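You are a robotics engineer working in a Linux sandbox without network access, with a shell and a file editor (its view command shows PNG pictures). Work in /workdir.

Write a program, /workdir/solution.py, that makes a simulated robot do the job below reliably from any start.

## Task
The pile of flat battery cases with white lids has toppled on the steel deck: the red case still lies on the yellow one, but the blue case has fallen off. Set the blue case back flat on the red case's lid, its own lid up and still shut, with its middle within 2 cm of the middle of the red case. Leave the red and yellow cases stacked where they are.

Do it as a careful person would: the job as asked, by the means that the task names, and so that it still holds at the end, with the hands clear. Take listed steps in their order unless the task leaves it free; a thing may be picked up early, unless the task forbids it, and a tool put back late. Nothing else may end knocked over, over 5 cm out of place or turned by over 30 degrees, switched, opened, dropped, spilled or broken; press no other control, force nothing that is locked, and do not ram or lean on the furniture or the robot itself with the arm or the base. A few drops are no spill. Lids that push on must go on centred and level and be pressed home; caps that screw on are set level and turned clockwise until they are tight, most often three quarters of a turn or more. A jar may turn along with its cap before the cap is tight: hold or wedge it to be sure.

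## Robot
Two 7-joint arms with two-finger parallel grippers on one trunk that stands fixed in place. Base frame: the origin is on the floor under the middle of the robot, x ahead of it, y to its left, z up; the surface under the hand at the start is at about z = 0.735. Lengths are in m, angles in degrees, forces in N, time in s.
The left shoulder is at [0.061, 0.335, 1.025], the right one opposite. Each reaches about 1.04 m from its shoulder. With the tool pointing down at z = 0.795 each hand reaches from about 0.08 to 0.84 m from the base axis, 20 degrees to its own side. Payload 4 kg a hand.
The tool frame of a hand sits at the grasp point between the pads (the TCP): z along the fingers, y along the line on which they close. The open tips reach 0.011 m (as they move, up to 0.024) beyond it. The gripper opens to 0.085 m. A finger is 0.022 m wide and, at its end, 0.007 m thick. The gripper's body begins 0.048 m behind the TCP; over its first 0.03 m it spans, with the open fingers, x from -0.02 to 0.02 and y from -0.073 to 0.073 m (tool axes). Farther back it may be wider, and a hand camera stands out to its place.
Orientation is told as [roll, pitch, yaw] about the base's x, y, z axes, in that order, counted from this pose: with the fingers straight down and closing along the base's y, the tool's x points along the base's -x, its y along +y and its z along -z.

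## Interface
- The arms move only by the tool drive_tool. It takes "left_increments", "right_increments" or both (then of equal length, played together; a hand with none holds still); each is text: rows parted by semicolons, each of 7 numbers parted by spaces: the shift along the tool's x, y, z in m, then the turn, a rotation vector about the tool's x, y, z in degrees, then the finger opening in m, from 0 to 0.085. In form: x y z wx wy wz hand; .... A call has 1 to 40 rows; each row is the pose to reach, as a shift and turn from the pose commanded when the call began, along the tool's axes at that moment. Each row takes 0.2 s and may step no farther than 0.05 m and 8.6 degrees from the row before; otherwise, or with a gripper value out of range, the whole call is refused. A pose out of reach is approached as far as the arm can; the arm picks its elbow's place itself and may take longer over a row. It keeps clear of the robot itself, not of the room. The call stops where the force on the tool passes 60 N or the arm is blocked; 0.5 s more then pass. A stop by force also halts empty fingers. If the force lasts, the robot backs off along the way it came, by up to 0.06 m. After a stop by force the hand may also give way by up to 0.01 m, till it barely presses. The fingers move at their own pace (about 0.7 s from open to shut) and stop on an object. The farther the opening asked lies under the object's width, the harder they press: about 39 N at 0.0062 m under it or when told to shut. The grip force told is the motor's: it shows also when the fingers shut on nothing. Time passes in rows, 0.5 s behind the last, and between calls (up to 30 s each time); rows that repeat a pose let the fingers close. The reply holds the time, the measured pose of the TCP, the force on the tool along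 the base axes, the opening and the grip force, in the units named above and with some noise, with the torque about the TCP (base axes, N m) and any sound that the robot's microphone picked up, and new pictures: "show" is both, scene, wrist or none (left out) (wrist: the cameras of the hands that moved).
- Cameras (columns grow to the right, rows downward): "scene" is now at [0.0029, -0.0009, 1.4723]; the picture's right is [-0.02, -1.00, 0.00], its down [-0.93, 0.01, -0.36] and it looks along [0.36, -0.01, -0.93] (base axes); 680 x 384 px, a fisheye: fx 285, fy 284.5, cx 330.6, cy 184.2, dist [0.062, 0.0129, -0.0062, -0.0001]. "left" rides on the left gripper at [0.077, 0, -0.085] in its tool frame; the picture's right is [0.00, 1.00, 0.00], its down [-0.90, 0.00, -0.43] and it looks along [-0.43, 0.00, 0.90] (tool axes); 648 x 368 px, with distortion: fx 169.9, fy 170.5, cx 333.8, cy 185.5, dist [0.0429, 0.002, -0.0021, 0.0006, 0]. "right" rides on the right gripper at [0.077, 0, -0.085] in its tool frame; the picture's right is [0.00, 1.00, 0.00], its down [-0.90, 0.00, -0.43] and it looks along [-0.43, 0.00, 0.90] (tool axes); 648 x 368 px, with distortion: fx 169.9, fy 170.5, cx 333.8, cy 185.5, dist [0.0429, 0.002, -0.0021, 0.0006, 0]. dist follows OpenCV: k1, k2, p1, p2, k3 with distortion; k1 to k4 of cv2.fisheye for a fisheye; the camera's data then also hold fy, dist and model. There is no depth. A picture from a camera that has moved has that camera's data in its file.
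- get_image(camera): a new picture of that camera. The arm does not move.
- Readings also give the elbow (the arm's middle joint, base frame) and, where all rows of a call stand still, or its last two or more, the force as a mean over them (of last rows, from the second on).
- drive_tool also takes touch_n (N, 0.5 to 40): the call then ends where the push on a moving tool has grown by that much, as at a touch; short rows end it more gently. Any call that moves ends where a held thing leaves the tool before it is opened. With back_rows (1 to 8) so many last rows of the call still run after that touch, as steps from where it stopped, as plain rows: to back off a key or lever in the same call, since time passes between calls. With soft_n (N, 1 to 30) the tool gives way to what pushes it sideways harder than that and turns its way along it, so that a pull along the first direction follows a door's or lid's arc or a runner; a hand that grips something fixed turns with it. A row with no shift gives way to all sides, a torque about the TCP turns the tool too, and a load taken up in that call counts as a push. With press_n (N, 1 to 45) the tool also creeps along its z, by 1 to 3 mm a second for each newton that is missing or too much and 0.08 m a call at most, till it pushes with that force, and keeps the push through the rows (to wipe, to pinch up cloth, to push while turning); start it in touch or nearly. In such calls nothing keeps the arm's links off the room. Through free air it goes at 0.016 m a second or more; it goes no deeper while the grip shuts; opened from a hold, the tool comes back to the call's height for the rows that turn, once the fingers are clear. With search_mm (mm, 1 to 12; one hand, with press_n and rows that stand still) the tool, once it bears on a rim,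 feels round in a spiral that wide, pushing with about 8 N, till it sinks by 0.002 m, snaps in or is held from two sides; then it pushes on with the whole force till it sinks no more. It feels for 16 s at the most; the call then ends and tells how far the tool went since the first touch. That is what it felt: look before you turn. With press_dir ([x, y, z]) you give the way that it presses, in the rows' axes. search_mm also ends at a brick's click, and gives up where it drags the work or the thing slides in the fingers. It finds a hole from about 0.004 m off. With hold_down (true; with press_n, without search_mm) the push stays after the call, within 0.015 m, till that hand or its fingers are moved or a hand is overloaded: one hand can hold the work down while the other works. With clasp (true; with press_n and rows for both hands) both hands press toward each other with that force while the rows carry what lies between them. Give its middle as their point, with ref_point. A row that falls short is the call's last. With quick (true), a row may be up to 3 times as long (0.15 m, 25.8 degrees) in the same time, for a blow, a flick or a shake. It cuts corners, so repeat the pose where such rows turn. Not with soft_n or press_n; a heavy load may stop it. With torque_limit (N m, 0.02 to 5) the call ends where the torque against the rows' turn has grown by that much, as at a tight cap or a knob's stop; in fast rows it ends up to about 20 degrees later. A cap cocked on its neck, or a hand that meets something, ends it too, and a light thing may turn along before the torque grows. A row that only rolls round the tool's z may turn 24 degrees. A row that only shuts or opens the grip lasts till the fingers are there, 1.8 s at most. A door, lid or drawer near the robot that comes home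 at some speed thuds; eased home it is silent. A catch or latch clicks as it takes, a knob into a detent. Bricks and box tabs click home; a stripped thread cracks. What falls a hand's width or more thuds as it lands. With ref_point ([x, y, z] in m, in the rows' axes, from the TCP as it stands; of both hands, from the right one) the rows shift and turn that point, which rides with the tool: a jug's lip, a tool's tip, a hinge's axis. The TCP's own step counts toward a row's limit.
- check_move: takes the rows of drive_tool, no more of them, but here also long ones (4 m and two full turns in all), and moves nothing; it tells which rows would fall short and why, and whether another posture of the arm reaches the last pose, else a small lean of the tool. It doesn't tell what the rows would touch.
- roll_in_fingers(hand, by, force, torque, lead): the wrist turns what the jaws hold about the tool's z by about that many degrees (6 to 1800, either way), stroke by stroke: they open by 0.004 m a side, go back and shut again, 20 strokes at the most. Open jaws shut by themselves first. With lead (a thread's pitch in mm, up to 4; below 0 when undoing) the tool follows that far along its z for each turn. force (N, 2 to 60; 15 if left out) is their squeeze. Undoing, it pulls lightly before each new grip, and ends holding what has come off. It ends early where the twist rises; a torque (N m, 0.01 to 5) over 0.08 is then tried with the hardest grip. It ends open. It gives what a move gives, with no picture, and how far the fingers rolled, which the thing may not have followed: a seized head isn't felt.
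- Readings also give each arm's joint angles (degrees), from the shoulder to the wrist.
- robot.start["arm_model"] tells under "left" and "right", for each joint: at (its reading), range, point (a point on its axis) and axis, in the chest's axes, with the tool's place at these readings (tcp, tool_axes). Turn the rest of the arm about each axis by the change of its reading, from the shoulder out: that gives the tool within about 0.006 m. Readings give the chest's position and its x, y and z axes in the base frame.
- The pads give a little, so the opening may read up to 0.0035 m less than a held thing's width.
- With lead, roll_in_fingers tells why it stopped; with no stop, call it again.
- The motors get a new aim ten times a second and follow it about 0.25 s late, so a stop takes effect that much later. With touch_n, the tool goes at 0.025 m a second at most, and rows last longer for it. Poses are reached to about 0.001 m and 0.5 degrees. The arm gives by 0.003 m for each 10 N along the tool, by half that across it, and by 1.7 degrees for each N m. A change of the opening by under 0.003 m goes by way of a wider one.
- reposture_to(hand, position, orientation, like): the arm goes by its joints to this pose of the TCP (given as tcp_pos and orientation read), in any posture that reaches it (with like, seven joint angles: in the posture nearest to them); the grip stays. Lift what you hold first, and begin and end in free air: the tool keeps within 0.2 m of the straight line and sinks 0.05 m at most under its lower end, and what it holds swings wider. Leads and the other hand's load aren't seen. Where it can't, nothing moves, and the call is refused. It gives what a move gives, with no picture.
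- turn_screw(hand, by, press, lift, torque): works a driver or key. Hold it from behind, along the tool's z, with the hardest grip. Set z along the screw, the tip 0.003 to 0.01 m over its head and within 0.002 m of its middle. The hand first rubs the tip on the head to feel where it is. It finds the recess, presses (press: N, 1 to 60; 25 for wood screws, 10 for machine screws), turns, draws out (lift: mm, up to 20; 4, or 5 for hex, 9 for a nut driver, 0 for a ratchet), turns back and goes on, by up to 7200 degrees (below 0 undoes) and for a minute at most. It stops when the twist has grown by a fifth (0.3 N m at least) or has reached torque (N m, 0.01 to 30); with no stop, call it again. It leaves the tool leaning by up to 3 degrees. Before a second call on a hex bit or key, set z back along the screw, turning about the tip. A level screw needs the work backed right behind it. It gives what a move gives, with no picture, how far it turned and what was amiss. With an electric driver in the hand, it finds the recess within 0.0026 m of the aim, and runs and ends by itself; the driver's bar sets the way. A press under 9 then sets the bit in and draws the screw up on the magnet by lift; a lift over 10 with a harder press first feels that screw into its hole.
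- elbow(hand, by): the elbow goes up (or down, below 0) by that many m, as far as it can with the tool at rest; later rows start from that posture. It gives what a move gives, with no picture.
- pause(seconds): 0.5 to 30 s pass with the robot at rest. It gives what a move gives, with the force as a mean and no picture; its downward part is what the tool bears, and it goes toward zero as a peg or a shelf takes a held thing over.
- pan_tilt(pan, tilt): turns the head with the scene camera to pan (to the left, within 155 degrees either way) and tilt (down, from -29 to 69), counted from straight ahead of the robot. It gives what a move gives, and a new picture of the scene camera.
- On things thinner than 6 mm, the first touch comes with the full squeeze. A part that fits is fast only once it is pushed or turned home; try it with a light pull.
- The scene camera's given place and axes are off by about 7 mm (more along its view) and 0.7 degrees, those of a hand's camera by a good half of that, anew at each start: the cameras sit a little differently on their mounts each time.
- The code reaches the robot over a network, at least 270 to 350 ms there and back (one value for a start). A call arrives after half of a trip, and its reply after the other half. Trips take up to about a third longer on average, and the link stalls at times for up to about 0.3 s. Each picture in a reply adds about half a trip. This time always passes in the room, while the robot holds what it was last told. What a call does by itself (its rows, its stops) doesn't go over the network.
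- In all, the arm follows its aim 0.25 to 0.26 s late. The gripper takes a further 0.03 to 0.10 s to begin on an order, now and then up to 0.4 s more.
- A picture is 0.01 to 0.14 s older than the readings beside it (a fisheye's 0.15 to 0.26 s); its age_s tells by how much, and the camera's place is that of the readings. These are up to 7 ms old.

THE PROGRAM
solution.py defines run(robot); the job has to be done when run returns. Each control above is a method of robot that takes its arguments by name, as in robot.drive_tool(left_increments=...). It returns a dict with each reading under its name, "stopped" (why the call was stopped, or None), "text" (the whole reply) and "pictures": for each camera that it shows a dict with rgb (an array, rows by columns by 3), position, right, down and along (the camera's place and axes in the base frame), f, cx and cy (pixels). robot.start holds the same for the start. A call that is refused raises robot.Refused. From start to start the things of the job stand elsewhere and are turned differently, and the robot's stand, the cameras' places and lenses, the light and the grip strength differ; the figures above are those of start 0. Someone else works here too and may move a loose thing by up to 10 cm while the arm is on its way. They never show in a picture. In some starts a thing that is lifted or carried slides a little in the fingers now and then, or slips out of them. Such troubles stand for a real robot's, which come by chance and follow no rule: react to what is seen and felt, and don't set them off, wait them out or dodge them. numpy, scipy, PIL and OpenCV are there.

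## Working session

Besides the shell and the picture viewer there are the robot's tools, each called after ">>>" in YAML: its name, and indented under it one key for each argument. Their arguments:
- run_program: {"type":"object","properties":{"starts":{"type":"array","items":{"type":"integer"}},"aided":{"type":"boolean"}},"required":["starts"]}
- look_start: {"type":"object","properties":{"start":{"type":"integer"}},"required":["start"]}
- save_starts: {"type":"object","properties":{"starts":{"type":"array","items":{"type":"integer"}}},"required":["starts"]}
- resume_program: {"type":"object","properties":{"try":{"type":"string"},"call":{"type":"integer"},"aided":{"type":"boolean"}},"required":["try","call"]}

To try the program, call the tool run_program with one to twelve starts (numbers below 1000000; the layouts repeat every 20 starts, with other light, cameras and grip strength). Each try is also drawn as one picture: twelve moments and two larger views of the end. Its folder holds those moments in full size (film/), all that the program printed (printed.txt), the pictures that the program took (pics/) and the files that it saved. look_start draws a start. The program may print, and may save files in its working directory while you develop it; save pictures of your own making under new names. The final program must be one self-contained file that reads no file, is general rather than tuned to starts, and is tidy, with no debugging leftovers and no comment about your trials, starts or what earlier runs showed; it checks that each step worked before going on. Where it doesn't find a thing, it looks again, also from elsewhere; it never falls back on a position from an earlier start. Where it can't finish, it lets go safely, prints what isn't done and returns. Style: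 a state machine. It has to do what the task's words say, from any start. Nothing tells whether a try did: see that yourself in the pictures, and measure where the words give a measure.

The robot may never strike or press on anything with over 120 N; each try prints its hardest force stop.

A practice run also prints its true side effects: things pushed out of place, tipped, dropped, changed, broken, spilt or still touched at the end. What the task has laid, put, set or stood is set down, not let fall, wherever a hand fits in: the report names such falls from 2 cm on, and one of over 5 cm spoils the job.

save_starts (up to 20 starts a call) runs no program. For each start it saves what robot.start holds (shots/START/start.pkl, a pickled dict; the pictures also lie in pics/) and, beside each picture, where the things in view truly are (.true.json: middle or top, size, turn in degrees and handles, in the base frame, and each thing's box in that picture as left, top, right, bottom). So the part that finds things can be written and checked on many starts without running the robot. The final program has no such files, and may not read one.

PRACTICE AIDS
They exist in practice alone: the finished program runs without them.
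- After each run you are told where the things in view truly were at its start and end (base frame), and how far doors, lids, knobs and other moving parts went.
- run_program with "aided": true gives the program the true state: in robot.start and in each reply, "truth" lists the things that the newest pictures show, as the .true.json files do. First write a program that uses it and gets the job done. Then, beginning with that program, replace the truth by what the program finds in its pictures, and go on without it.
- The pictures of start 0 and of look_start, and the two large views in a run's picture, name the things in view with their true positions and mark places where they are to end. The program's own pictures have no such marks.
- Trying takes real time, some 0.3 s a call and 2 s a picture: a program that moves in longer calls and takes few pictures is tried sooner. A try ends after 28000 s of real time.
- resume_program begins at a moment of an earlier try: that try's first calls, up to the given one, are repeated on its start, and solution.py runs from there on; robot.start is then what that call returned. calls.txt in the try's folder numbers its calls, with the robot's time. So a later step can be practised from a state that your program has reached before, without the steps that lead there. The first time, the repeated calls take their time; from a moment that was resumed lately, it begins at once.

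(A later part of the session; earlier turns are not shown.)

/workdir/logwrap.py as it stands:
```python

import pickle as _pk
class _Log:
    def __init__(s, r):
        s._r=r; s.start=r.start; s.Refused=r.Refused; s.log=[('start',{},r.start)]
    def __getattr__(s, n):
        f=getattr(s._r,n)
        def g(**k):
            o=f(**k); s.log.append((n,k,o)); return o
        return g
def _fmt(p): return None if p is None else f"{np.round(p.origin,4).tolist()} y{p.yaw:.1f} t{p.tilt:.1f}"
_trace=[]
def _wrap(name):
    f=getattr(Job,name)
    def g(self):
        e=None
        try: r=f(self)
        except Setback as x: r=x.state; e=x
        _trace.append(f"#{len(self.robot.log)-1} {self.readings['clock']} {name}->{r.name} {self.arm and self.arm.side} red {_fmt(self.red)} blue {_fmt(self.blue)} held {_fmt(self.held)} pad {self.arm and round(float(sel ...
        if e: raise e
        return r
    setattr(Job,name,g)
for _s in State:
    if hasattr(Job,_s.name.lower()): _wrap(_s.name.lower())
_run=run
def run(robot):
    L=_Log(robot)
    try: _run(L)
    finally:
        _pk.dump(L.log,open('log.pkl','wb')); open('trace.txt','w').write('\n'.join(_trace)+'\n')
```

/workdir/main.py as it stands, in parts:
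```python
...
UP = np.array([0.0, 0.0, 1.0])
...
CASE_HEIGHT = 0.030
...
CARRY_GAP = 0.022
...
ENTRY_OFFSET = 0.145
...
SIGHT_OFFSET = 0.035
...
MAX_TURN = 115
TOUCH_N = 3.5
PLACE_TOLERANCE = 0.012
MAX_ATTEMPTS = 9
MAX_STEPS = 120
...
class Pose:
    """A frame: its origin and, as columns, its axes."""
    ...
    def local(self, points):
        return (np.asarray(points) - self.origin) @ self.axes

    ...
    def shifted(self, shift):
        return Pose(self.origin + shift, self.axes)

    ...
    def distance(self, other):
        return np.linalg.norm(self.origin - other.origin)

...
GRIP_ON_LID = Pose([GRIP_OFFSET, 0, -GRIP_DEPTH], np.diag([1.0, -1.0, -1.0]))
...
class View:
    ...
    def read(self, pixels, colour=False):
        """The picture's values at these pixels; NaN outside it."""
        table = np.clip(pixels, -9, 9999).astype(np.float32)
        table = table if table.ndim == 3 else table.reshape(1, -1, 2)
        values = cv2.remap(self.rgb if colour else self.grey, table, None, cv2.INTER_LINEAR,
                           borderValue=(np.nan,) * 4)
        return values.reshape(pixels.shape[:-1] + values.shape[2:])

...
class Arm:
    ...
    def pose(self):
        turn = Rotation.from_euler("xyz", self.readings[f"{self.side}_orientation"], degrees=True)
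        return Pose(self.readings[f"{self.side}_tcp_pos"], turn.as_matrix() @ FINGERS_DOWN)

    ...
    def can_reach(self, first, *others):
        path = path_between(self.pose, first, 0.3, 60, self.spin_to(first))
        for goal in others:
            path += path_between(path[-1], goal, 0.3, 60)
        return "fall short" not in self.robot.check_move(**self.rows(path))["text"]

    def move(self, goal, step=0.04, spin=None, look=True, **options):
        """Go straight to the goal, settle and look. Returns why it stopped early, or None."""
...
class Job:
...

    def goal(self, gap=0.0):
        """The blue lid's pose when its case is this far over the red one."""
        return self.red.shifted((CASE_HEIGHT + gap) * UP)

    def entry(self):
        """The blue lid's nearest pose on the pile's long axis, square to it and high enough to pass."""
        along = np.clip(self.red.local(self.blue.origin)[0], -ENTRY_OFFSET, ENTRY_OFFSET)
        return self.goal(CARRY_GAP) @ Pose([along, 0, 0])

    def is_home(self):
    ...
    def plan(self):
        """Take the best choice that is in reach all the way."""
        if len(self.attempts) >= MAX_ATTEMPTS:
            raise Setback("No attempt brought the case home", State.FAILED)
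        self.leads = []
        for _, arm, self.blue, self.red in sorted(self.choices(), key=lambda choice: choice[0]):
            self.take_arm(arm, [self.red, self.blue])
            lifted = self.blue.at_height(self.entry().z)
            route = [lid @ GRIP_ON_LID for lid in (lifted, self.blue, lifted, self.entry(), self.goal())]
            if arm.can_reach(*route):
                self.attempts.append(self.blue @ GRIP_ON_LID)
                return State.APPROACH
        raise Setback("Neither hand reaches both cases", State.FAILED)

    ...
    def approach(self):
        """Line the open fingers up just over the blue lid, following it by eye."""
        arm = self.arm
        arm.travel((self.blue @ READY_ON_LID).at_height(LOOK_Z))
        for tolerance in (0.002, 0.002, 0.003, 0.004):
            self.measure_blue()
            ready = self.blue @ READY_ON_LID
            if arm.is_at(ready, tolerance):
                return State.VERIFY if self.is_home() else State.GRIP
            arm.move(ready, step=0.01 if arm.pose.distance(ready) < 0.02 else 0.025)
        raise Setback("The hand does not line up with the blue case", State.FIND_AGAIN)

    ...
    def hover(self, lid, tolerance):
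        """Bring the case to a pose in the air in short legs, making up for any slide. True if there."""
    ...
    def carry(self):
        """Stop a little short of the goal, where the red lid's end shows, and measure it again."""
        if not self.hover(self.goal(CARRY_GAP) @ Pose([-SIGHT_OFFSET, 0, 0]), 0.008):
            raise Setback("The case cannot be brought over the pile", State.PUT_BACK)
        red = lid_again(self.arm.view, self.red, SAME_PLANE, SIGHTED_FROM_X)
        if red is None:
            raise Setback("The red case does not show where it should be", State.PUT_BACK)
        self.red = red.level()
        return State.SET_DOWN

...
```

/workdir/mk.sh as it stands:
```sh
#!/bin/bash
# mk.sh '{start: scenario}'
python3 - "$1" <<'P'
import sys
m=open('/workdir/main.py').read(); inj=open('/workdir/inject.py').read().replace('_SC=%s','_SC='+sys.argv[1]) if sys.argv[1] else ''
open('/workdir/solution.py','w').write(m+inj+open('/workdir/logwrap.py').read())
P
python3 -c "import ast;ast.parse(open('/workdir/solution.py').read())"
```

```bash
cd /workdir && cut -c1-230 runs/013_start8/trace.txt | sed -n 8,40p; echo; cut -c1-230 runs/013_start19/trace.txt | sed -n 4,12p; python3 - <<'P'
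import pickle
L=pickle.load(open('runs/013_start19/log.pkl','rb'))
for i,(n,k,o) in enumerate(L):
    t=[l for l in o.get('text','').split('\n') if 'reach' in l or 'short' in l]
    if t: print(i,n,t)
L=pickle.load(open('runs/013_start8/log.pkl','rb'))
for i,(n,k,o) in enumerate(L):
    if 24<i<48 and 'left_force' in o: print(i,n,o['left_tcp_pos'],o['left_orientation'],o['left_force'],o['left_grip_width'],o['stopped'] and o['stopped'][:20],list(o.get('pictures',{})))
P
```

```text
#13 37.0 line_up->CARRY left red [0.4677, 0.3234, 0.7963] y-90.0 t0.0 blue [0.4682, 0.179, 0.8477] y-90.2 t0.2 held [-0.0382, -0.0003, -0.0084] y0.2 t0.5 pad 1.0 stop=None
#17 50.3 let_down->FIND_AGAIN left red [0.4677, 0.3234, 0.7963] y-90.0 t0.0 blue [0.4528, 0.1957, 0.7754] y0.0 t0.6 held None pad 1.0 stop=None
#18 52.8 carry->APPROACH left red [0.4677, 0.3234, 0.7963] y-90.0 t0.0 blue [0.472, 0.0983, 0.7639] y-49.9 t0.0 held None pad 1.0 stop=None
#19 55.4 approach->FIND_AGAIN left red [0.4677, 0.3234, 0.7963] y-90.0 t0.0 blue [0.472, 0.0983, 0.7639] y-49.9 t0.0 held None pad 1.0 stop=None
#19 55.4 find_again->INSPECT left red [0.4677, 0.3234, 0.7963] y-90.0 t0.0 blue None held None pad 1.0 stop=None
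#20 58.2 inspect->INSPECT left red [0.4646, 0.3194, 0.7955] y90.4 t0.0 blue None held None pad 1.0 stop=None
#21 62.6 inspect->INSPECT left red [0.4646, 0.3194, 0.7955] y90.4 t0.0 blue None held None pad 1.0 stop=None
#22 67.2 inspect->PLAN left red [0.4646, 0.3194, 0.7955] y90.4 t0.0 blue [0.4546, 0.1924, 0.7666] y-0.7 t0.0 held None pad 1.0 stop=None
#23 67.2 plan->APPROACH left red [0.4646, 0.3194, 0.7955] y-89.6 t0.0 blue [0.4546, 0.1924, 0.7666] y179.3 t0.0 held None pad 1.0 stop=None
#27 81.0 approach->GRIP left red [0.4646, 0.3194, 0.7955] y-89.6 t0.0 blue [0.4532, 0.1948, 0.7628] y179.0 t0.0 held None pad 1.0 stop=None
#29 85.7 grip->LIFT left red [0.4646, 0.3194, 0.7955] y-89.6 t0.0 blue [0.45, 0.1942, 0.7636] y178.6 t0.9 held [-0.0332, -0.0006, 0.0008] y0.7 t1.2 pad 1.0 stop=None
#30 87.9 lift->LINE_UP left red [0.4646, 0.3194, 0.7955] y-89.6 t0.0 blue [0.45, 0.191, 0.7716] y178.6 t0.8 held [-0.0333, -0.0005, 0.0009] y0.6 t1.1 pad 1.0 stop=None
#33 95.9 line_up->CARRY left red [0.4646, 0.3194, 0.7955] y-89.6 t0.0 blue [0.465, 0.1906, 0.8471] y-89.7 t0.3 held [-0.0351, -0.0007, 0.0016] y1.2 t1.9 pad 1.0 stop=None
#36 102.6 carry->PUT_BACK left red [0.4646, 0.3194, 0.7955] y-89.6 t0.0 blue [0.4635, 0.3545, 0.848] y-89.5 t0.7 held [-0.0348, -0.0009, 0.0015] y1.2 t1.6 pad 1.0 stop=None
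#40 111.6 put_back->LET_DOWN left red None blue [0.472, 0.0979, 0.8489] y-49.8 t0.7 held [-0.0307, 0.0004, 0.0015] y0.9 t1.4 pad 1.0 stop=None
#44 123.0 let_down->FIND_AGAIN left red None blue [0.4735, 0.0969, 0.7646] y-49.8 t0.7 held None pad 1.0 stop=None
#44 123.0 find_again->INSPECT left red None blue None held None pad 1.0 stop=None
#46 128.1 inspect->INSPECT left red [0.464, 0.3098, 0.7955] y90.5 t0.0 blue None held None pad 1.0 stop=None
#47 132.5 inspect->PLAN left red [0.464, 0.3098, 0.7955] y90.5 t0.0 blue [0.4737, 0.0958, 0.7661] y130.7 t0.0 held None pad 1.0 stop=None
#48 132.5 plan->APPROACH left red [0.464, 0.3098, 0.7955] y90.5 t0.0 blue [0.4737, 0.0958, 0.7661] y130.7 t0.0 held None pad 1.0 stop=None
#51 144.5 approach->GRIP left red [0.464, 0.3098, 0.7955] y90.5 t0.0 blue [0.4734, 0.0999, 0.764] y131.1 t0.0 held None pad 1.0 stop=None
#53 149.6 grip->LIFT left red [0.464, 0.3098, 0.7955] y90.5 t0.0 blue [0.4751, 0.099, 0.7639] y130.9 t0.4 held [-0.0391, 0.0011, -0.0093] y0.2 t0.3 pad 1.0 stop=None
#54 151.8 lift->LINE_UP left red [0.464, 0.3098, 0.7955] y90.5 t0.0 blue [0.4757, 0.0947, 0.7751] y130.9 t0.4 held [-0.0388, 0.0011, -0.0089] y0.2 t0.3 pad 1.0 stop=None
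#57 158.5 line_up->CARRY left red [0.464, 0.3098, 0.7955] y90.5 t0.0 blue [0.466, 0.1696, 0.8468] y90.2 t0.4 held [-0.034, 0.002, -0.0094] y0.2 t0.7 pad 1.0 stop=None
#59 162.9 carry->SET_DOWN left red [0.466, 0.3139, 0.7954] y90.1 t0.0 blue [0.4641, 0.2744, 0.8471] y90.6 t0.3 held [-0.034, 0.0021, -0.0095] y0.1 t1.0 pad 1.0 stop=None
#61 168.1 set_down->RELEASE left red [0.466, 0.3139, 0.7954] y90.1 t0.0 blue [0.466, 0.3137, 0.8242] y90.1 t0.4 held [-0.0343, 0.002, -0.0093] y0.1 t1.0 pad 1.0 stop=stopped in row 10 (left hand): the force on the tool changed by 
#63 172.4 release->VERIFY left red [0.466, 0.3139, 0.7954] y90.1 t0.0 blue [0.4664, 0.3144, 0.8254] y89.2 t0.0 held None pad 1.0 stop=None
#64 174.4 verify->DONE left red [0.4659, 0.316, 0.7954] y90.1 t0.0 blue [0.4664, 0.3144, 0.8254] y89.2 t0.0 held None pad 1.0 stop=None

#5 17.2 plan->APPROACH right red [0.6386, 0.0406, 0.7956] y89.8 t0.0 blue [0.6428, -0.1829, 0.7667] y129.8 t0.0 held None pad 0.97 stop=None
#8 29.4 approach->GRIP right red [0.6886, 0.1006, 0.7956] y89.8 t0.0 blue [0.6419, -0.1796, 0.765] y129.8 t0.0 held None pad 0.97 stop=None
#10 34.5 grip->LIFT right red [0.6886, 0.1006, 0.7956] y89.8 t0.0 blue [0.6423, -0.1786, 0.7648] y129.1 t0.1 held [-0.0367, -0.0003, -0.0092] y0.6 t0.2 pad 0.97 stop=None
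#11 36.7 lift->LINE_UP right red [0.6886, 0.1006, 0.7956] y89.8 t0.0 blue [0.6415, -0.1844, 0.7765] y129.1 t0.2 held [-0.0367, -0.0003, -0.0092] y0.6 t0.4 pad 0.97 stop=None
#15 45.7 line_up->CARRY right red [0.6886, 0.1006, 0.7956] y89.8 t0.0 blue [0.688, -0.0444, 0.8476] y89.9 t0.4 held [-0.0362, 0.0001, -0.0094] y0.6 t0.4 pad 0.97 stop=None
#17 49.2 carry->PUT_BACK right red [0.6886, 0.1006, 0.7956] y89.8 t0.0 blue [0.6856, 0.0038, 0.8469] y89.9 t0.8 held [-0.0363, 0.0001, -0.0094] y0.6 t0.6 pad 0.97 stop=None
#20 56.3 put_back->LET_DOWN right red None blue [0.6423, -0.1788, 0.8504] y129.8 t0.2 held [-0.0365, -0.0003, -0.0088] y0.4 t0.4 pad 0.97 stop=None
#24 67.9 let_down->FIND_AGAIN right red None blue [0.6419, -0.1789, 0.7644] y129.8 t0.3 held None pad 0.97 stop=None
#24 67.9 find_again->INSPECT right red None blue None held None pad 0.97 stop=None
5 check_move ['every row is in reach']
16 drive_tool ['right hand out of reach, approached as far as the arm can: row 3 (row 3: joint 4 at its end (1 is at the shoulder); short by 0.01 m and 0.0 degrees)']
17 drive_tool ['right hand out of reach, approached as far as the arm can: row 1 (row 1: joint 4 at its end (1 is at the shoulder); short by 0.019 m and 0.0 degrees)']
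26 drive_tool ['right hand out of reach, approached as far as the arm can: row 5 (row 5: joint 4 at its end (1 is at the shoulder); short by 0.008 m and 1.0 degrees)']
29 check_move ['every row is in reach']
25 drive_tool [0.4175, 0.1932, 0.9045] [0.2, -0.1, -0.5] [-0.6, 0.6, -0.9] 0.0851 None ['left']
26 drive_tool [0.4136, 0.195, 0.7903] [0.2, -0.1, -0.5] [-0.1, -0.7, 0.4] 0.0851 None ['left']
27 drive_tool [0.4172, 0.196, 0.7889] [-0.3, 0.4, -1.0] [0.2, 0.3, 0.3] 0.0851 None ['left']
28 drive_tool [0.4162, 0.1957, 0.7608] [-0.3, -0.1, -0.9] [-0.8, -0.3, 1.1] 0.0851 stopped in row 8 (le ['left']
29 drive_tool [0.4168, 0.1953, 0.7642] [0.5, -0.4, -0.8] [-1.1, 1.4, 10.5] 0.0726 None ['left']
30 drive_tool [0.4167, 0.1919, 0.7723] [0.0, -0.3, -0.8] [-0.2, 0.3, 0.3] 0.0726 None ['left']
31 drive_tool [0.4162, 0.1915, 0.8489] [-0.1, -0.1, -0.9] [-0.2, 0.1, -0.8] 0.0726 None ['left']
32 drive_tool [0.4343, 0.1686, 0.8484] [0.0, -0.5, 44.7] [-0.3, -0.3, -0.9] 0.0726 None ['left']
33 drive_tool [0.4652, 0.1554, 0.8478] [0.6, -1.5, 91.4] [0.5, 0.3, -0.2] 0.0726 None ['left']
34 drive_tool [0.4653, 0.2111, 0.8488] [0.6, -1.6, 91.8] [-0.3, 0.5, 0.0] 0.0726 None ['left']
35 drive_tool [0.4646, 0.2645, 0.8477] [0.7, -1.7, 91.6] [0.2, 0.7, -0.4] 0.0726 None ['left']
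36 drive_tool [0.4636, 0.3197, 0.8485] [1.2, -1.8, 91.6] [0.2, -1.1, -1.0] 0.0726 None ['left']
37 drive_tool [0.4713, 0.2568, 0.8481] [0.8, -1.6, 101.2] [0.9, -0.4, -0.2] 0.0726 None ['left']
38 drive_tool [0.4798, 0.1943, 0.8481] [0.8, -1.7, 111.2] [-0.5, -0.2, -0.5] 0.0726 None ['left']
39 drive_tool [0.4879, 0.1329, 0.8473] [0.9, -1.7, 120.8] [-0.3, -0.3, -1.1] 0.0726 None ['left']
40 drive_tool [0.4925, 0.075, 0.8495] [0.6, -1.7, 131.1] [0.1, 0.0, -0.2] 0.0726 None ['left']
41 drive_tool [0.4929, 0.0747, 0.7704] [0.6, -1.7, 131.1] [0.1, -0.1, -0.9] 0.0726 None ['left']
42 drive_tool [0.494, 0.074, 0.7652] [0.5, -1.6, 131.1] [-0.2, -0.4, -0.9] 0.0726 stopped in row 4 (le ['left']
43 drive_tool [0.4939, 0.0742, 0.765] [0.5, -1.6, 131.1] [-0.6, -0.5, -0.3] 0.0854 None ['left']
44 drive_tool [0.4939, 0.074, 0.8011] [0.5, -1.6, 131.1] [0.1, -0.5, 0.7] 0.0854 None ['left']
45 drive_tool [0.4945, 0.0737, 0.9052] [0.5, -1.6, 131.1] [0.4, 1.3, 0.7] 0.0854 None []
46 drive_tool [0.4642, 0.3445, 0.9041] [0.1, 0.1, 90.6] [0.7, 0.2, -0.2] 0.0854 None ['left']
47 drive_tool [0.4563, 0.1168, 0.9047] [0.1, 0.1, 130.2] [0.3, -0.9, 0.2] 0.0854 None ['left']
```

```bash
cd /workdir && python3 - <<'P'
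s=open('main.py').read()
def rep(a,b):
    global s
    assert s.count(a)==1,a
    s=s.replace(a,b)
rep('''    def goal(self, gap=0.0):
        """The blue lid's pose when its case is this far over the red one."""
        return self.red.shifted((CASE_HEIGHT + gap) * UP)
''','''    def goal(self, gap=0.0, along=0.0):
        """The blue lid's pose when its case is this far over the red one, and this far along it."""
        return self.red @ Pose([along, 0, CASE_HEIGHT + gap])
''')
rep('''        along = np.clip(self.red.local(self.blue.origin)[0], -ENTRY_OFFSET, ENTRY_OFFSET)
        return self.goal(CARRY_GAP) @ Pose([along, 0, 0])
''','''        along = self.red.local(self.blue.origin)[0]
        return self.goal(CARRY_GAP, np.clip(along, -ENTRY_OFFSET, ENTRY_OFFSET))
''')
rep('''self.hover(self.goal(CARRY_GAP) @ Pose([-SIGHT_OFFSET, 0, 0]), 0.008)''','''self.hover(self.goal(CARRY_GAP, -SIGHT_OFFSET), 0.008)''')
rep('''            route = [lid @ GRIP_ON_LID for lid in (lifted, self.blue, lifted, self.entry(), self.goal())]
            if arm.can_reach(*route):
''','''            route = lifted, self.blue, lifted, self.entry(), self.goal(CARRY_GAP, -SIGHT_OFFSET), self.goal()
            if arm.can_reach(*(lid @ GRIP_ON_LID for lid in route)):
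''')
rep('''            arm.move(ready, step=0.01 if arm.pose.distance(ready) < 0.02 else 0.025)
        raise''','''            if arm.move(ready, step=0.01, touch_n=BUMP_N):
                break
        raise''')
rep('''TOUCH_N = 3.5
''','''TOUCH_N = 3.5
BUMP_N = 6.0
''')
open('main.py','w').write(s)
P
./mk.sh ""; awk 'length>110' main.py
python3 - <<'P'
import ast,re
s=open('/workdir/main.py').read(); t=ast.parse(s)
names=[n.name for n in ast.walk(t) if isinstance(n,(ast.FunctionDef,ast.ClassDef))]+[x.id for n in t.body if isinstance(n,ast.Assign) for tt in n.targets for x in ast.walk(tt) if isinstance(x,ast.Name)]
print([n for n in names if len(re.findall(r'\b'+n+r'\b',s))<2])
P
```

```text
['__matmul__', 'search', 'inspect', 'find_again', 'plan', 'approach', 'lift', 'line_up', 'carry', 'set_down', 'release', 'verify', 'put_back']
```

>>> run_program:
  starts: [40,41,42,43,44,45,59,57]

```text
start 40: the program ran to its end; ended at 73 s after 24 calls; force stops 0; side effects: none; picture: runs/014_start40/film.png
truly, at the start (base frame, m): battery case middle [0.47, -0.223, 0.748], turned 130.0 degrees; battery case middle [0.465, -0.003, 0.778], turned 90.0 degrees; tape measure middle [0.465, -0.403, 0.768], turned 90.0 degrees; case lid middle [0.47, -0.003, 0.79], turned 90.0 degrees; block battery middle [0.797, -0.417, 0.744], turned 90.0 degrees; case lid middle [0.47, -0.003, 0.76], turned 90.0 degrees; block battery middle [0.798, -0.389, 0.744], turned 90.0 degrees; block battery middle [0.798, -0.361, 0.744], turned 90.0 degrees; battery case middle [0.465, -0.003, 0.748], turned 90.0 degrees; block battery middle [0.797, -0.333, 0.744], turned 90.0 degrees; case lid middle [0.474, -0.22, 0.76], turned 130.0 degrees; block battery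 middle [0.82, -0.264, 0.744], turned 84.0 degrees; block battery middle [0.823, -0.236, 0.744], turned 85.0 degrees; block battery middle [0.825, -0.208, 0.744], turned 84.0 degrees; block battery middle [0.829, -0.18, 0.744], turned 84.0 degrees
truly, at the end (base frame, m): battery case middle [0.466, -0.001, 0.808], turned 90.0 degrees; battery case middle [0.465, -0.003, 0.778], turned 90.0 degrees; case lid middle [0.47, -0.001, 0.82], turned 90.0 degrees; case lid middle [0.47, -0.003, 0.79], turned 90.0 degrees; case lid middle [0.47, -0.003, 0.76], turned 90.0 degrees; battery case middle [0.465, -0.003, 0.748], turned 90.0 degrees; block battery middle [0.821, 0.048, 0.744], turned 93.0 degrees; block battery middle [0.822, 0.02, 0.744], turned 93.0 degrees; block battery middle [0.822, -0.008, 0.744], turned 93.0 degrees; block battery middle [0.827, 0.19, 0.744], turned 114.0 degrees; block battery middle [0.824, -0.036, 0.744], turned 94.0 degrees; block battery middle [0.839, 0.165, 0.744], turned 115.0 degrees; block battery middle [0.849, 0.138, 0.744], turned 113.0 degrees; block battery middle [0.862, 0.114, 0.744], turned 114.0 degrees
Done: the blue case lies shut on the red one, 1 mm off its middle.

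start 41: the program ran to its end; ended at 67 s after 23 calls; force stops 0; side effects: none; picture: runs/014_start41/film.png
truly, at the start (base frame, m): battery case middle [0.394, -0.18, 0.748], turned 130.0 degrees; battery case middle [0.389, 0.04, 0.778], turned 90.0 degrees; case lid middle [0.394, 0.04, 0.79], turned 90.0 degrees; case lid middle [0.394, 0.04, 0.76], turned 90.0 degrees; tape measure middle [0.389, -0.36, 0.768], turned 90.0 degrees; battery case middle [0.389, 0.04, 0.748], turned 90.0 degrees; case lid middle [0.398, -0.177, 0.76], turned 130.0 degrees; block battery middle [0.877, 0.09, 0.744], turned 114.0 degrees
truly, at the end (base frame, m): battery case middle [0.39, 0.04, 0.808], turned 90.0 degrees; battery case middle [0.389, 0.04, 0.778], turned 90.0 degrees; case lid middle [0.394, 0.04, 0.82], turned 90.0 degrees; case lid middle [0.394, 0.04, 0.79], turned 90.0 degrees; case lid middle [0.394, 0.04, 0.76], turned 90.0 degrees; battery case middle [0.389, 0.04, 0.748], turned 90.0 degrees; tape measure middle [0.389, -0.36, 0.768], turned 90.0 degrees; camera light switch middle [0.426, 0.716, 1.02], turned to 25.0 degrees (shut -25.0, open 25.0)
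truly, parts that move: camera light switch turns from -25 (shut) to 25 (open) degrees: 25 at the start, 25 to 25 on the way, 25 at the end
Done: the blue case lies shut on the red one, 1 mm off its middle.

start 42: the program ran to its end; ended at 57 s after 22 calls; force stops 0; side effects: none; picture: runs/014_start42/film.png
truly, at the start (base frame, m): battery case middle [0.47, -0.165, 0.748], turned 130.0 degrees; battery case middle [0.465, 0.055, 0.778], turned 90.0 degrees; case lid middle [0.47, 0.055, 0.79], turned 90.0 degrees; case lid middle [0.47, 0.055, 0.76], turned 90.0 degrees; battery case middle [0.465, 0.055, 0.748], turned 90.0 degrees; tape measure middle [0.465, -0.345, 0.768], turned 90.0 degrees; case lid middle [0.474, -0.162, 0.76], turned 130.0 degrees; block battery middle [0.827, 0.14, 0.744], turned 114.0 degrees; block battery middle [0.821, -0.002, 0.744], turned 93.0 degrees; block battery middle [0.839, 0.115, 0.744], turned 115.0 degrees; block battery middle [0.849, 0.089, 0.744], turned 113.0 degrees; block battery middle [0.822, -0.03, 0.744], turned 93.0 degrees; block battery middle [0.822, -0.058, 0.744], turned 93.0 degrees; block battery middle [0.862, 0.064, 0.744], turned 114.0 degrees; block battery middle [0.845, 0.231, 0.744], turned 35.0 degrees; block battery middle [0.824, -0.085, 0.744], turned 94.0 degrees
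truly, at the end (base frame, m): battery case middle [0.465, 0.058, 0.808], turned 91.0 degrees; battery case middle [0.465, 0.055, 0.778], turned 90.0 degrees; case lid middle [0.47, 0.059, 0.82], turned 91.0 degrees; case lid middle [0.47, 0.055, 0.79], turned 90.0 degrees; case lid middle [0.47, 0.055, 0.76], turned 90.0 degrees; battery case middle [0.465, 0.055, 0.748], turned 90.0 degrees; block battery middle [0.827, 0.14, 0.744], turned 114.0 degrees; camera light switch middle [0.376, 0.766, 1.02], turned to 25.0 degrees (shut -25.0, open 25.0); block battery middle [0.815, 0.417, 0.744], turned 125.0 degrees; block battery middle [0.839, 0.115, 0.744], turned 115.0 degrees; block battery middle [0.832, 0.457, 0.744], turned 40.0 degrees; block battery middle [0.821, -0.002, 0.744], turned 93.0 degrees; block battery middle [0.849, 0.089, 0.744], turned 113.0 degrees; block battery middle [0.845, 0.231, 0.744], turned 35.0 degrees; block battery middle [0.822, -0.03, 0.744], turned 93.0 degrees; block battery middle [0.85, 0.304, 0.744], turned 72.0 degrees
truly, parts that move: camera light switch turns from -25 (shut) to 25 (open) degrees: 25 at the start, 25 to 25 on the way, 25 at the end
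Done: the blue case lies shut on the red one, 3 mm off its middle.

start 43: the program ran to its end; ended at 66 s after 22 calls; force stops 0; side effects: none; picture: runs/014_start43/film.png
truly, at the start (base frame, m): battery case middle [0.547, -0.18, 0.748], turned 130.0 degrees; battery case middle [0.542, 0.04, 0.778], turned 90.0 degrees; case lid middle [0.547, 0.04, 0.79], turned 90.0 degrees; case lid middle [0.547, 0.04, 0.76], turned 90.0 degrees; tape measure middle [0.542, -0.36, 0.768], turned 90.0 degrees; battery case middle [0.542, 0.04, 0.748], turned 90.0 degrees; case lid middle [0.551, -0.177, 0.76], turned 130.0 degrees; block battery middle [0.823, -0.336, 0.744], turned 85.0 degrees; block battery middle [0.825, -0.308, 0.744], turned 84.0 degrees; block battery middle [0.82, -0.364, 0.744], turned 84.0 degrees; block battery middle [0.797, -0.433, 0.744], turned 90.0 degrees; block battery middle [0.829, -0.28, 0.744], turned 84.0 degrees; block battery middle [0.827, 0.09, 0.744], turned 114.0 degrees; block battery middle [0.798, -0.461, 0.744], turned 90.0 degrees; block battery middle [0.839, 0.065, 0.744], turned 115.0 degrees; block battery middle [0.798, -0.489, 0.744], turned 90.0 degrees
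truly, at the end (base frame, m): battery case middle [0.542, 0.044, 0.808], turned 90.0 degrees; battery case middle [0.542, 0.04, 0.778], turned 90.0 degrees; case lid middle [0.547, 0.044, 0.82], turned 90.0 degrees; case lid middle [0.547, 0.04, 0.79], turned 90.0 degrees; case lid middle [0.547, 0.04, 0.76], turned 90.0 degrees; battery case middle [0.542, 0.04, 0.748], turned 90.0 degrees; block battery middle [0.827, 0.09, 0.744], turned 114.0 degrees; block battery middle [0.839, 0.065, 0.744], turned 115.0 degrees; block battery middle [0.845, 0.181, 0.744], turned 35.0 degrees; block battery middle [0.849, 0.038, 0.744], turned 113.0 degrees; camera light switch middle [0.376, 0.716, 1.02], turned to 25.0 degrees (shut -25.0, open 25.0); block battery middle [0.85, 0.254, 0.744], turned 72.0 degrees; block battery middle [0.821, -0.052, 0.744], turned 93.0 degrees; block battery middle [0.862, 0.014, 0.744], turned 114.0 degrees; block battery middle [0.822, -0.08, 0.744], turned 93.0 degrees; block battery middle [0.858, 0.303, 0.744], turned 80.0 degrees
truly, parts that move: camera light switch turns from -25 (shut) to 25 (open) degrees: 25 at the start, 25 to 25 on the way, 25 at the end
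Done: the blue case lies shut on the red one, 3 mm off its middle.

start 44: the program ran to its end; ended at 73 s after 23 calls; force stops 0; side effects: none; picture: runs/014_start44/film.png
truly, at the start (base frame, m): battery case middle [0.47, -0.229, 0.748], turned 130.0 degrees; battery case middle [0.465, -0.009, 0.778], turned 90.0 degrees; tape measure middle [0.465, -0.409, 0.768], turned 90.0 degrees; case lid middle [0.47, -0.009, 0.79], turned 90.0 degrees; case lid middle [0.47, -0.009, 0.76], turned 90.0 degrees; battery case middle [0.465, -0.009, 0.748], turned 90.0 degrees; case lid middle [0.474, -0.226, 0.76], turned 130.0 degrees; block battery middle [0.797, -0.467, 0.744], turned 90.0 degrees; block battery middle [0.798, -0.439, 0.744], turned 90.0 degrees; block battery middle [0.798, -0.411, 0.744], turned 90.0 degrees; block battery middle [0.797, -0.383, 0.744], turned 90.0 degrees; block battery middle [0.82, -0.313, 0.744], turned 84.0 degrees; block battery middle [0.823, -0.286, 0.744], turned 85.0 degrees; block battery middle [0.825, -0.258, 0.744], turned 84.0 degrees; block battery middle [0.829, -0.23, 0.744], turned 84.0 degrees
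truly, at the end (base frame, m): battery case middle [0.466, -0.006, 0.808], turned 90.0 degrees; battery case middle [0.465, -0.009, 0.778], turned 90.0 degrees; case lid middle [0.47, -0.006, 0.82], turned 90.0 degrees; case lid middle [0.47, -0.009, 0.79], turned 90.0 degrees; case lid middle [0.47, -0.009, 0.76], turned 90.0 degrees; battery case middle [0.465, -0.009, 0.748], turned 90.0 degrees; block battery middle [0.821, -0.002, 0.744], turned 93.0 degrees; block battery middle [0.827, 0.14, 0.744], turned 114.0 degrees; block battery middle [0.822, -0.03, 0.744], turned 93.0 degrees; block battery middle [0.839, 0.115, 0.744], turned 115.0 degrees; block battery middle [0.822, -0.058, 0.744], turned 93.0 degrees; block battery middle [0.849, 0.089, 0.744], turned 113.0 degrees; block battery middle [0.824, -0.085, 0.744], turned 94.0 degrees; block battery middle [0.862, 0.064, 0.744], turned 114.0 degrees; block battery middle [0.845, 0.231, 0.744], turned 35.0 degrees; camera light switch middle [0.376, 0.766, 1.02], turned to 25.0 degrees (shut -25.0, open 25.0)
truly, parts that move: camera light switch turns from -25 (shut) to 25 (open) degrees: 25 at the start, 25 to 25 on the way, 25 at the end
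Done: the blue case lies shut on the red one, 2 mm off its middle.

start 45: the program ran to its end; ended at 62 s after 22 calls; force stops 0; side effects: none; picture: runs/014_start45/film.png
truly, at the start (base frame, m): battery case middle [0.52, -0.032, 0.748], turned 130.0 degrees; battery case middle [0.515, 0.188, 0.778], turned 90.0 degrees; case lid middle [0.524, -0.029, 0.76], turned 130.0 degrees; tape measure middle [0.515, -0.212, 0.768], turned 90.0 degrees; case lid middle [0.52, 0.188, 0.79], turned 90.0 degrees; case lid middle [0.52, 0.188, 0.76], turned 90.0 degrees; battery case middle [0.515, 0.188, 0.748], turned 90.0 degrees; block battery middle [0.874, -0.085, 0.744], turned 94.0 degrees; block battery middle [0.872, -0.058, 0.744], turned 93.0 degrees; block battery middle [0.872, -0.03, 0.744], turned 93.0 degrees; block battery middle [0.871, -0.002, 0.744], turned 93.0 degrees; block battery middle [0.879, -0.23, 0.744], turned 84.0 degrees; block battery middle [0.875, -0.258, 0.744], turned 84.0 degrees; block battery middle [0.873, -0.285, 0.744], turned 85.0 degrees; block battery middle [0.865, 0.417, 0.744], turned 125.0 degrees; block battery middle [0.87, -0.313, 0.744], turned 84.0 degrees
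truly, at the end (base frame, m): battery case middle [0.515, 0.189, 0.808], turned 90.0 degrees; battery case middle [0.515, 0.188, 0.778], turned 90.0 degrees; case lid middle [0.519, 0.189, 0.82], turned 90.0 degrees; case lid middle [0.52, 0.188, 0.79], turned 90.0 degrees; case lid middle [0.52, 0.188, 0.76], turned 90.0 degrees; battery case middle [0.515, 0.188, 0.748], turned 90.0 degrees; tape measure middle [0.515, -0.212, 0.768], turned 90.0 degrees; block battery middle [0.877, 0.14, 0.744], turned 114.0 degrees; block battery middle [0.871, -0.002, 0.744], turned 93.0 degrees; block battery middle [0.889, 0.115, 0.744], turned 115.0 degrees; block battery middle [0.872, -0.03, 0.744], turned 93.0 degrees; block battery middle [0.899, 0.089, 0.744], turned 113.0 degrees; block battery middle [0.872, -0.058, 0.744], turned 93.0 degrees; block battery middle [0.847, -0.383, 0.744], turned 90.0 degrees; block battery middle [0.848, -0.411, 0.744], turned 90.0 degrees; block battery middle [0.895, 0.231, 0.744], turned 35.0 degrees
truly, parts that move: camera light switch turns from -25 (shut) to 25 (open) degrees: 25 at the start, 25 to 25 on the way, 25 at the end
Done: the blue case lies shut on the red one, 2 mm off its middle.

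start 59: the program ran to its end; ended at 70 s after 23 calls; force stops 0; side effects: none; picture: runs/014_start59/film.png
truly, at the start (base frame, m): battery case middle [0.642, -0.18, 0.748], turned 130.0 degrees; battery case middle [0.637, 0.04, 0.778], turned 90.0 degrees; tape measure middle [0.637, -0.36, 0.768], turned 90.0 degrees; case lid middle [0.642, 0.04, 0.79], turned 90.0 degrees; case lid middle [0.646, -0.177, 0.76], turned 130.0 degrees; case lid middle [0.642, 0.04, 0.76], turned 90.0 degrees; battery case middle [0.637, 0.04, 0.748], turned 90.0 degrees; block battery middle [0.847, -0.433, 0.744], turned 90.0 degrees; block battery middle [0.848, -0.461, 0.744], turned 90.0 degrees
truly, at the end (base frame, m): battery case middle [0.638, 0.042, 0.808], turned 91.0 degrees; battery case middle [0.637, 0.04, 0.778], turned 90.0 degrees; case lid middle [0.643, 0.042, 0.82], turned 91.0 degrees; case lid middle [0.642, 0.04, 0.79], turned 90.0 degrees; case lid middle [0.642, 0.04, 0.76], turned 90.0 degrees; battery case middle [0.637, 0.04, 0.748], turned 90.0 degrees; block battery middle [0.877, 0.09, 0.744], turned 114.0 degrees; block battery middle [0.889, 0.065, 0.744], turned 115.0 degrees; block battery middle [0.895, 0.181, 0.744], turned 35.0 degrees; block battery middle [0.899, 0.038, 0.744], turned 113.0 degrees; block battery middle [0.871, -0.052, 0.744], turned 93.0 degrees; block battery middle [0.912, 0.014, 0.744], turned 114.0 degrees; block battery middle [0.872, -0.08, 0.744], turned 93.0 degrees; block battery middle [0.9, 0.254, 0.744], turned 72.0 degrees; block battery middle [0.872, -0.108, 0.744], turned 93.0 degrees; camera light switch middle [0.426, 0.716, 1.02], turned to 25.0 degrees (shut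 -25.0, open 25.0)
truly, parts that move: camera light switch turns from -25 (shut) to 25 (open) degrees: 25 at the start, 25 to 25 on the way, 25 at the end
Done: the blue case lies shut on the red one, 2 mm off its middle.

start 57: the program ran to its end; ended at 61 s after 22 calls; force stops 0; side effects: none; picture: runs/014_start57/film.png
truly, at the start (base frame, m): battery case middle [0.445, -0.08, 0.748], turned 130.0 degrees; battery case middle [0.44, 0.14, 0.778], turned 90.0 degrees; case lid middle [0.445, 0.14, 0.79], turned 90.0 degrees; tape measure middle [0.44, -0.26, 0.768], turned 90.0 degrees; case lid middle [0.449, -0.077, 0.76], turned 130.0 degrees; case lid middle [0.445, 0.14, 0.76], turned 90.0 degrees; battery case middle [0.44, 0.14, 0.748], turned 90.0 degrees
truly, at the end (base frame, m): battery case middle [0.44, 0.141, 0.808], turned 90.0 degrees; battery case middle [0.44, 0.14, 0.778], turned 90.0 degrees; case lid middle [0.445, 0.141, 0.82], turned 90.0 degrees; case lid middle [0.445, 0.14, 0.79], turned 90.0 degrees; case lid middle [0.445, 0.14, 0.76], turned 90.0 degrees; battery case middle [0.44, 0.14, 0.748], turned 90.0 degrees; tape measure middle [0.44, -0.26, 0.768], turned 90.0 degrees
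Done: the blue case lies shut on the red one, 2 mm off its middle.
```

```bash
cd /workdir && cp main.py solution.py && grep -nE '#|open\(|pickle|truth|import |print\(' solution.py | cut -c1-150
```

```text
8:from contextlib import suppress
9:from enum import Enum, auto
10:from itertools import product
12:import cv2
13:import numpy as np
14:from scipy.spatial.transform import Rotation
18:# The deck and the cases (m). A lid's frame sits in the middle of its top, x along its length.
29:# A case counts as level below this tilt; else it may lean by about this pitch and roll (degrees).
33:# The robot (m).
43:# The job (m, degrees, N).
65:# How far a lid's pose may be from a guess: along (m) and about (rad) its x, y and z.
72:# ---------------------------------------------------------------- geometry
195:# ---------------------------------------------------------------- vision
427:# ---------------------------------------------------------------- the arms
536:# ---------------------------------------------------------------- the job
572:        self.arm = None                      # the arm at work
574:        self.leads = []                      # rough poses of lids yet to be inspected
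575:        self.red = self.blue = None          # the lids' poses
576:        self.held = None                     # the blue lid's pose in the tool's frame while gripped
577:        self.source = None                   # the blue lid's pose when it was first gripped
578:        self.attempts = []                   # the grips planned so far
587:                print(f"{setback}; next: {state.name}")
590:                print(f"A call was refused: {refusal}")
596:            print(f"Done: the blue case lies shut on the red one, "
599:            print("Not done: the blue case is not confirmed to lie flat and centred on the red one.")
607:    # -- finding the cases
671:    # -- picking up
760:    # -- carrying and setting down
```

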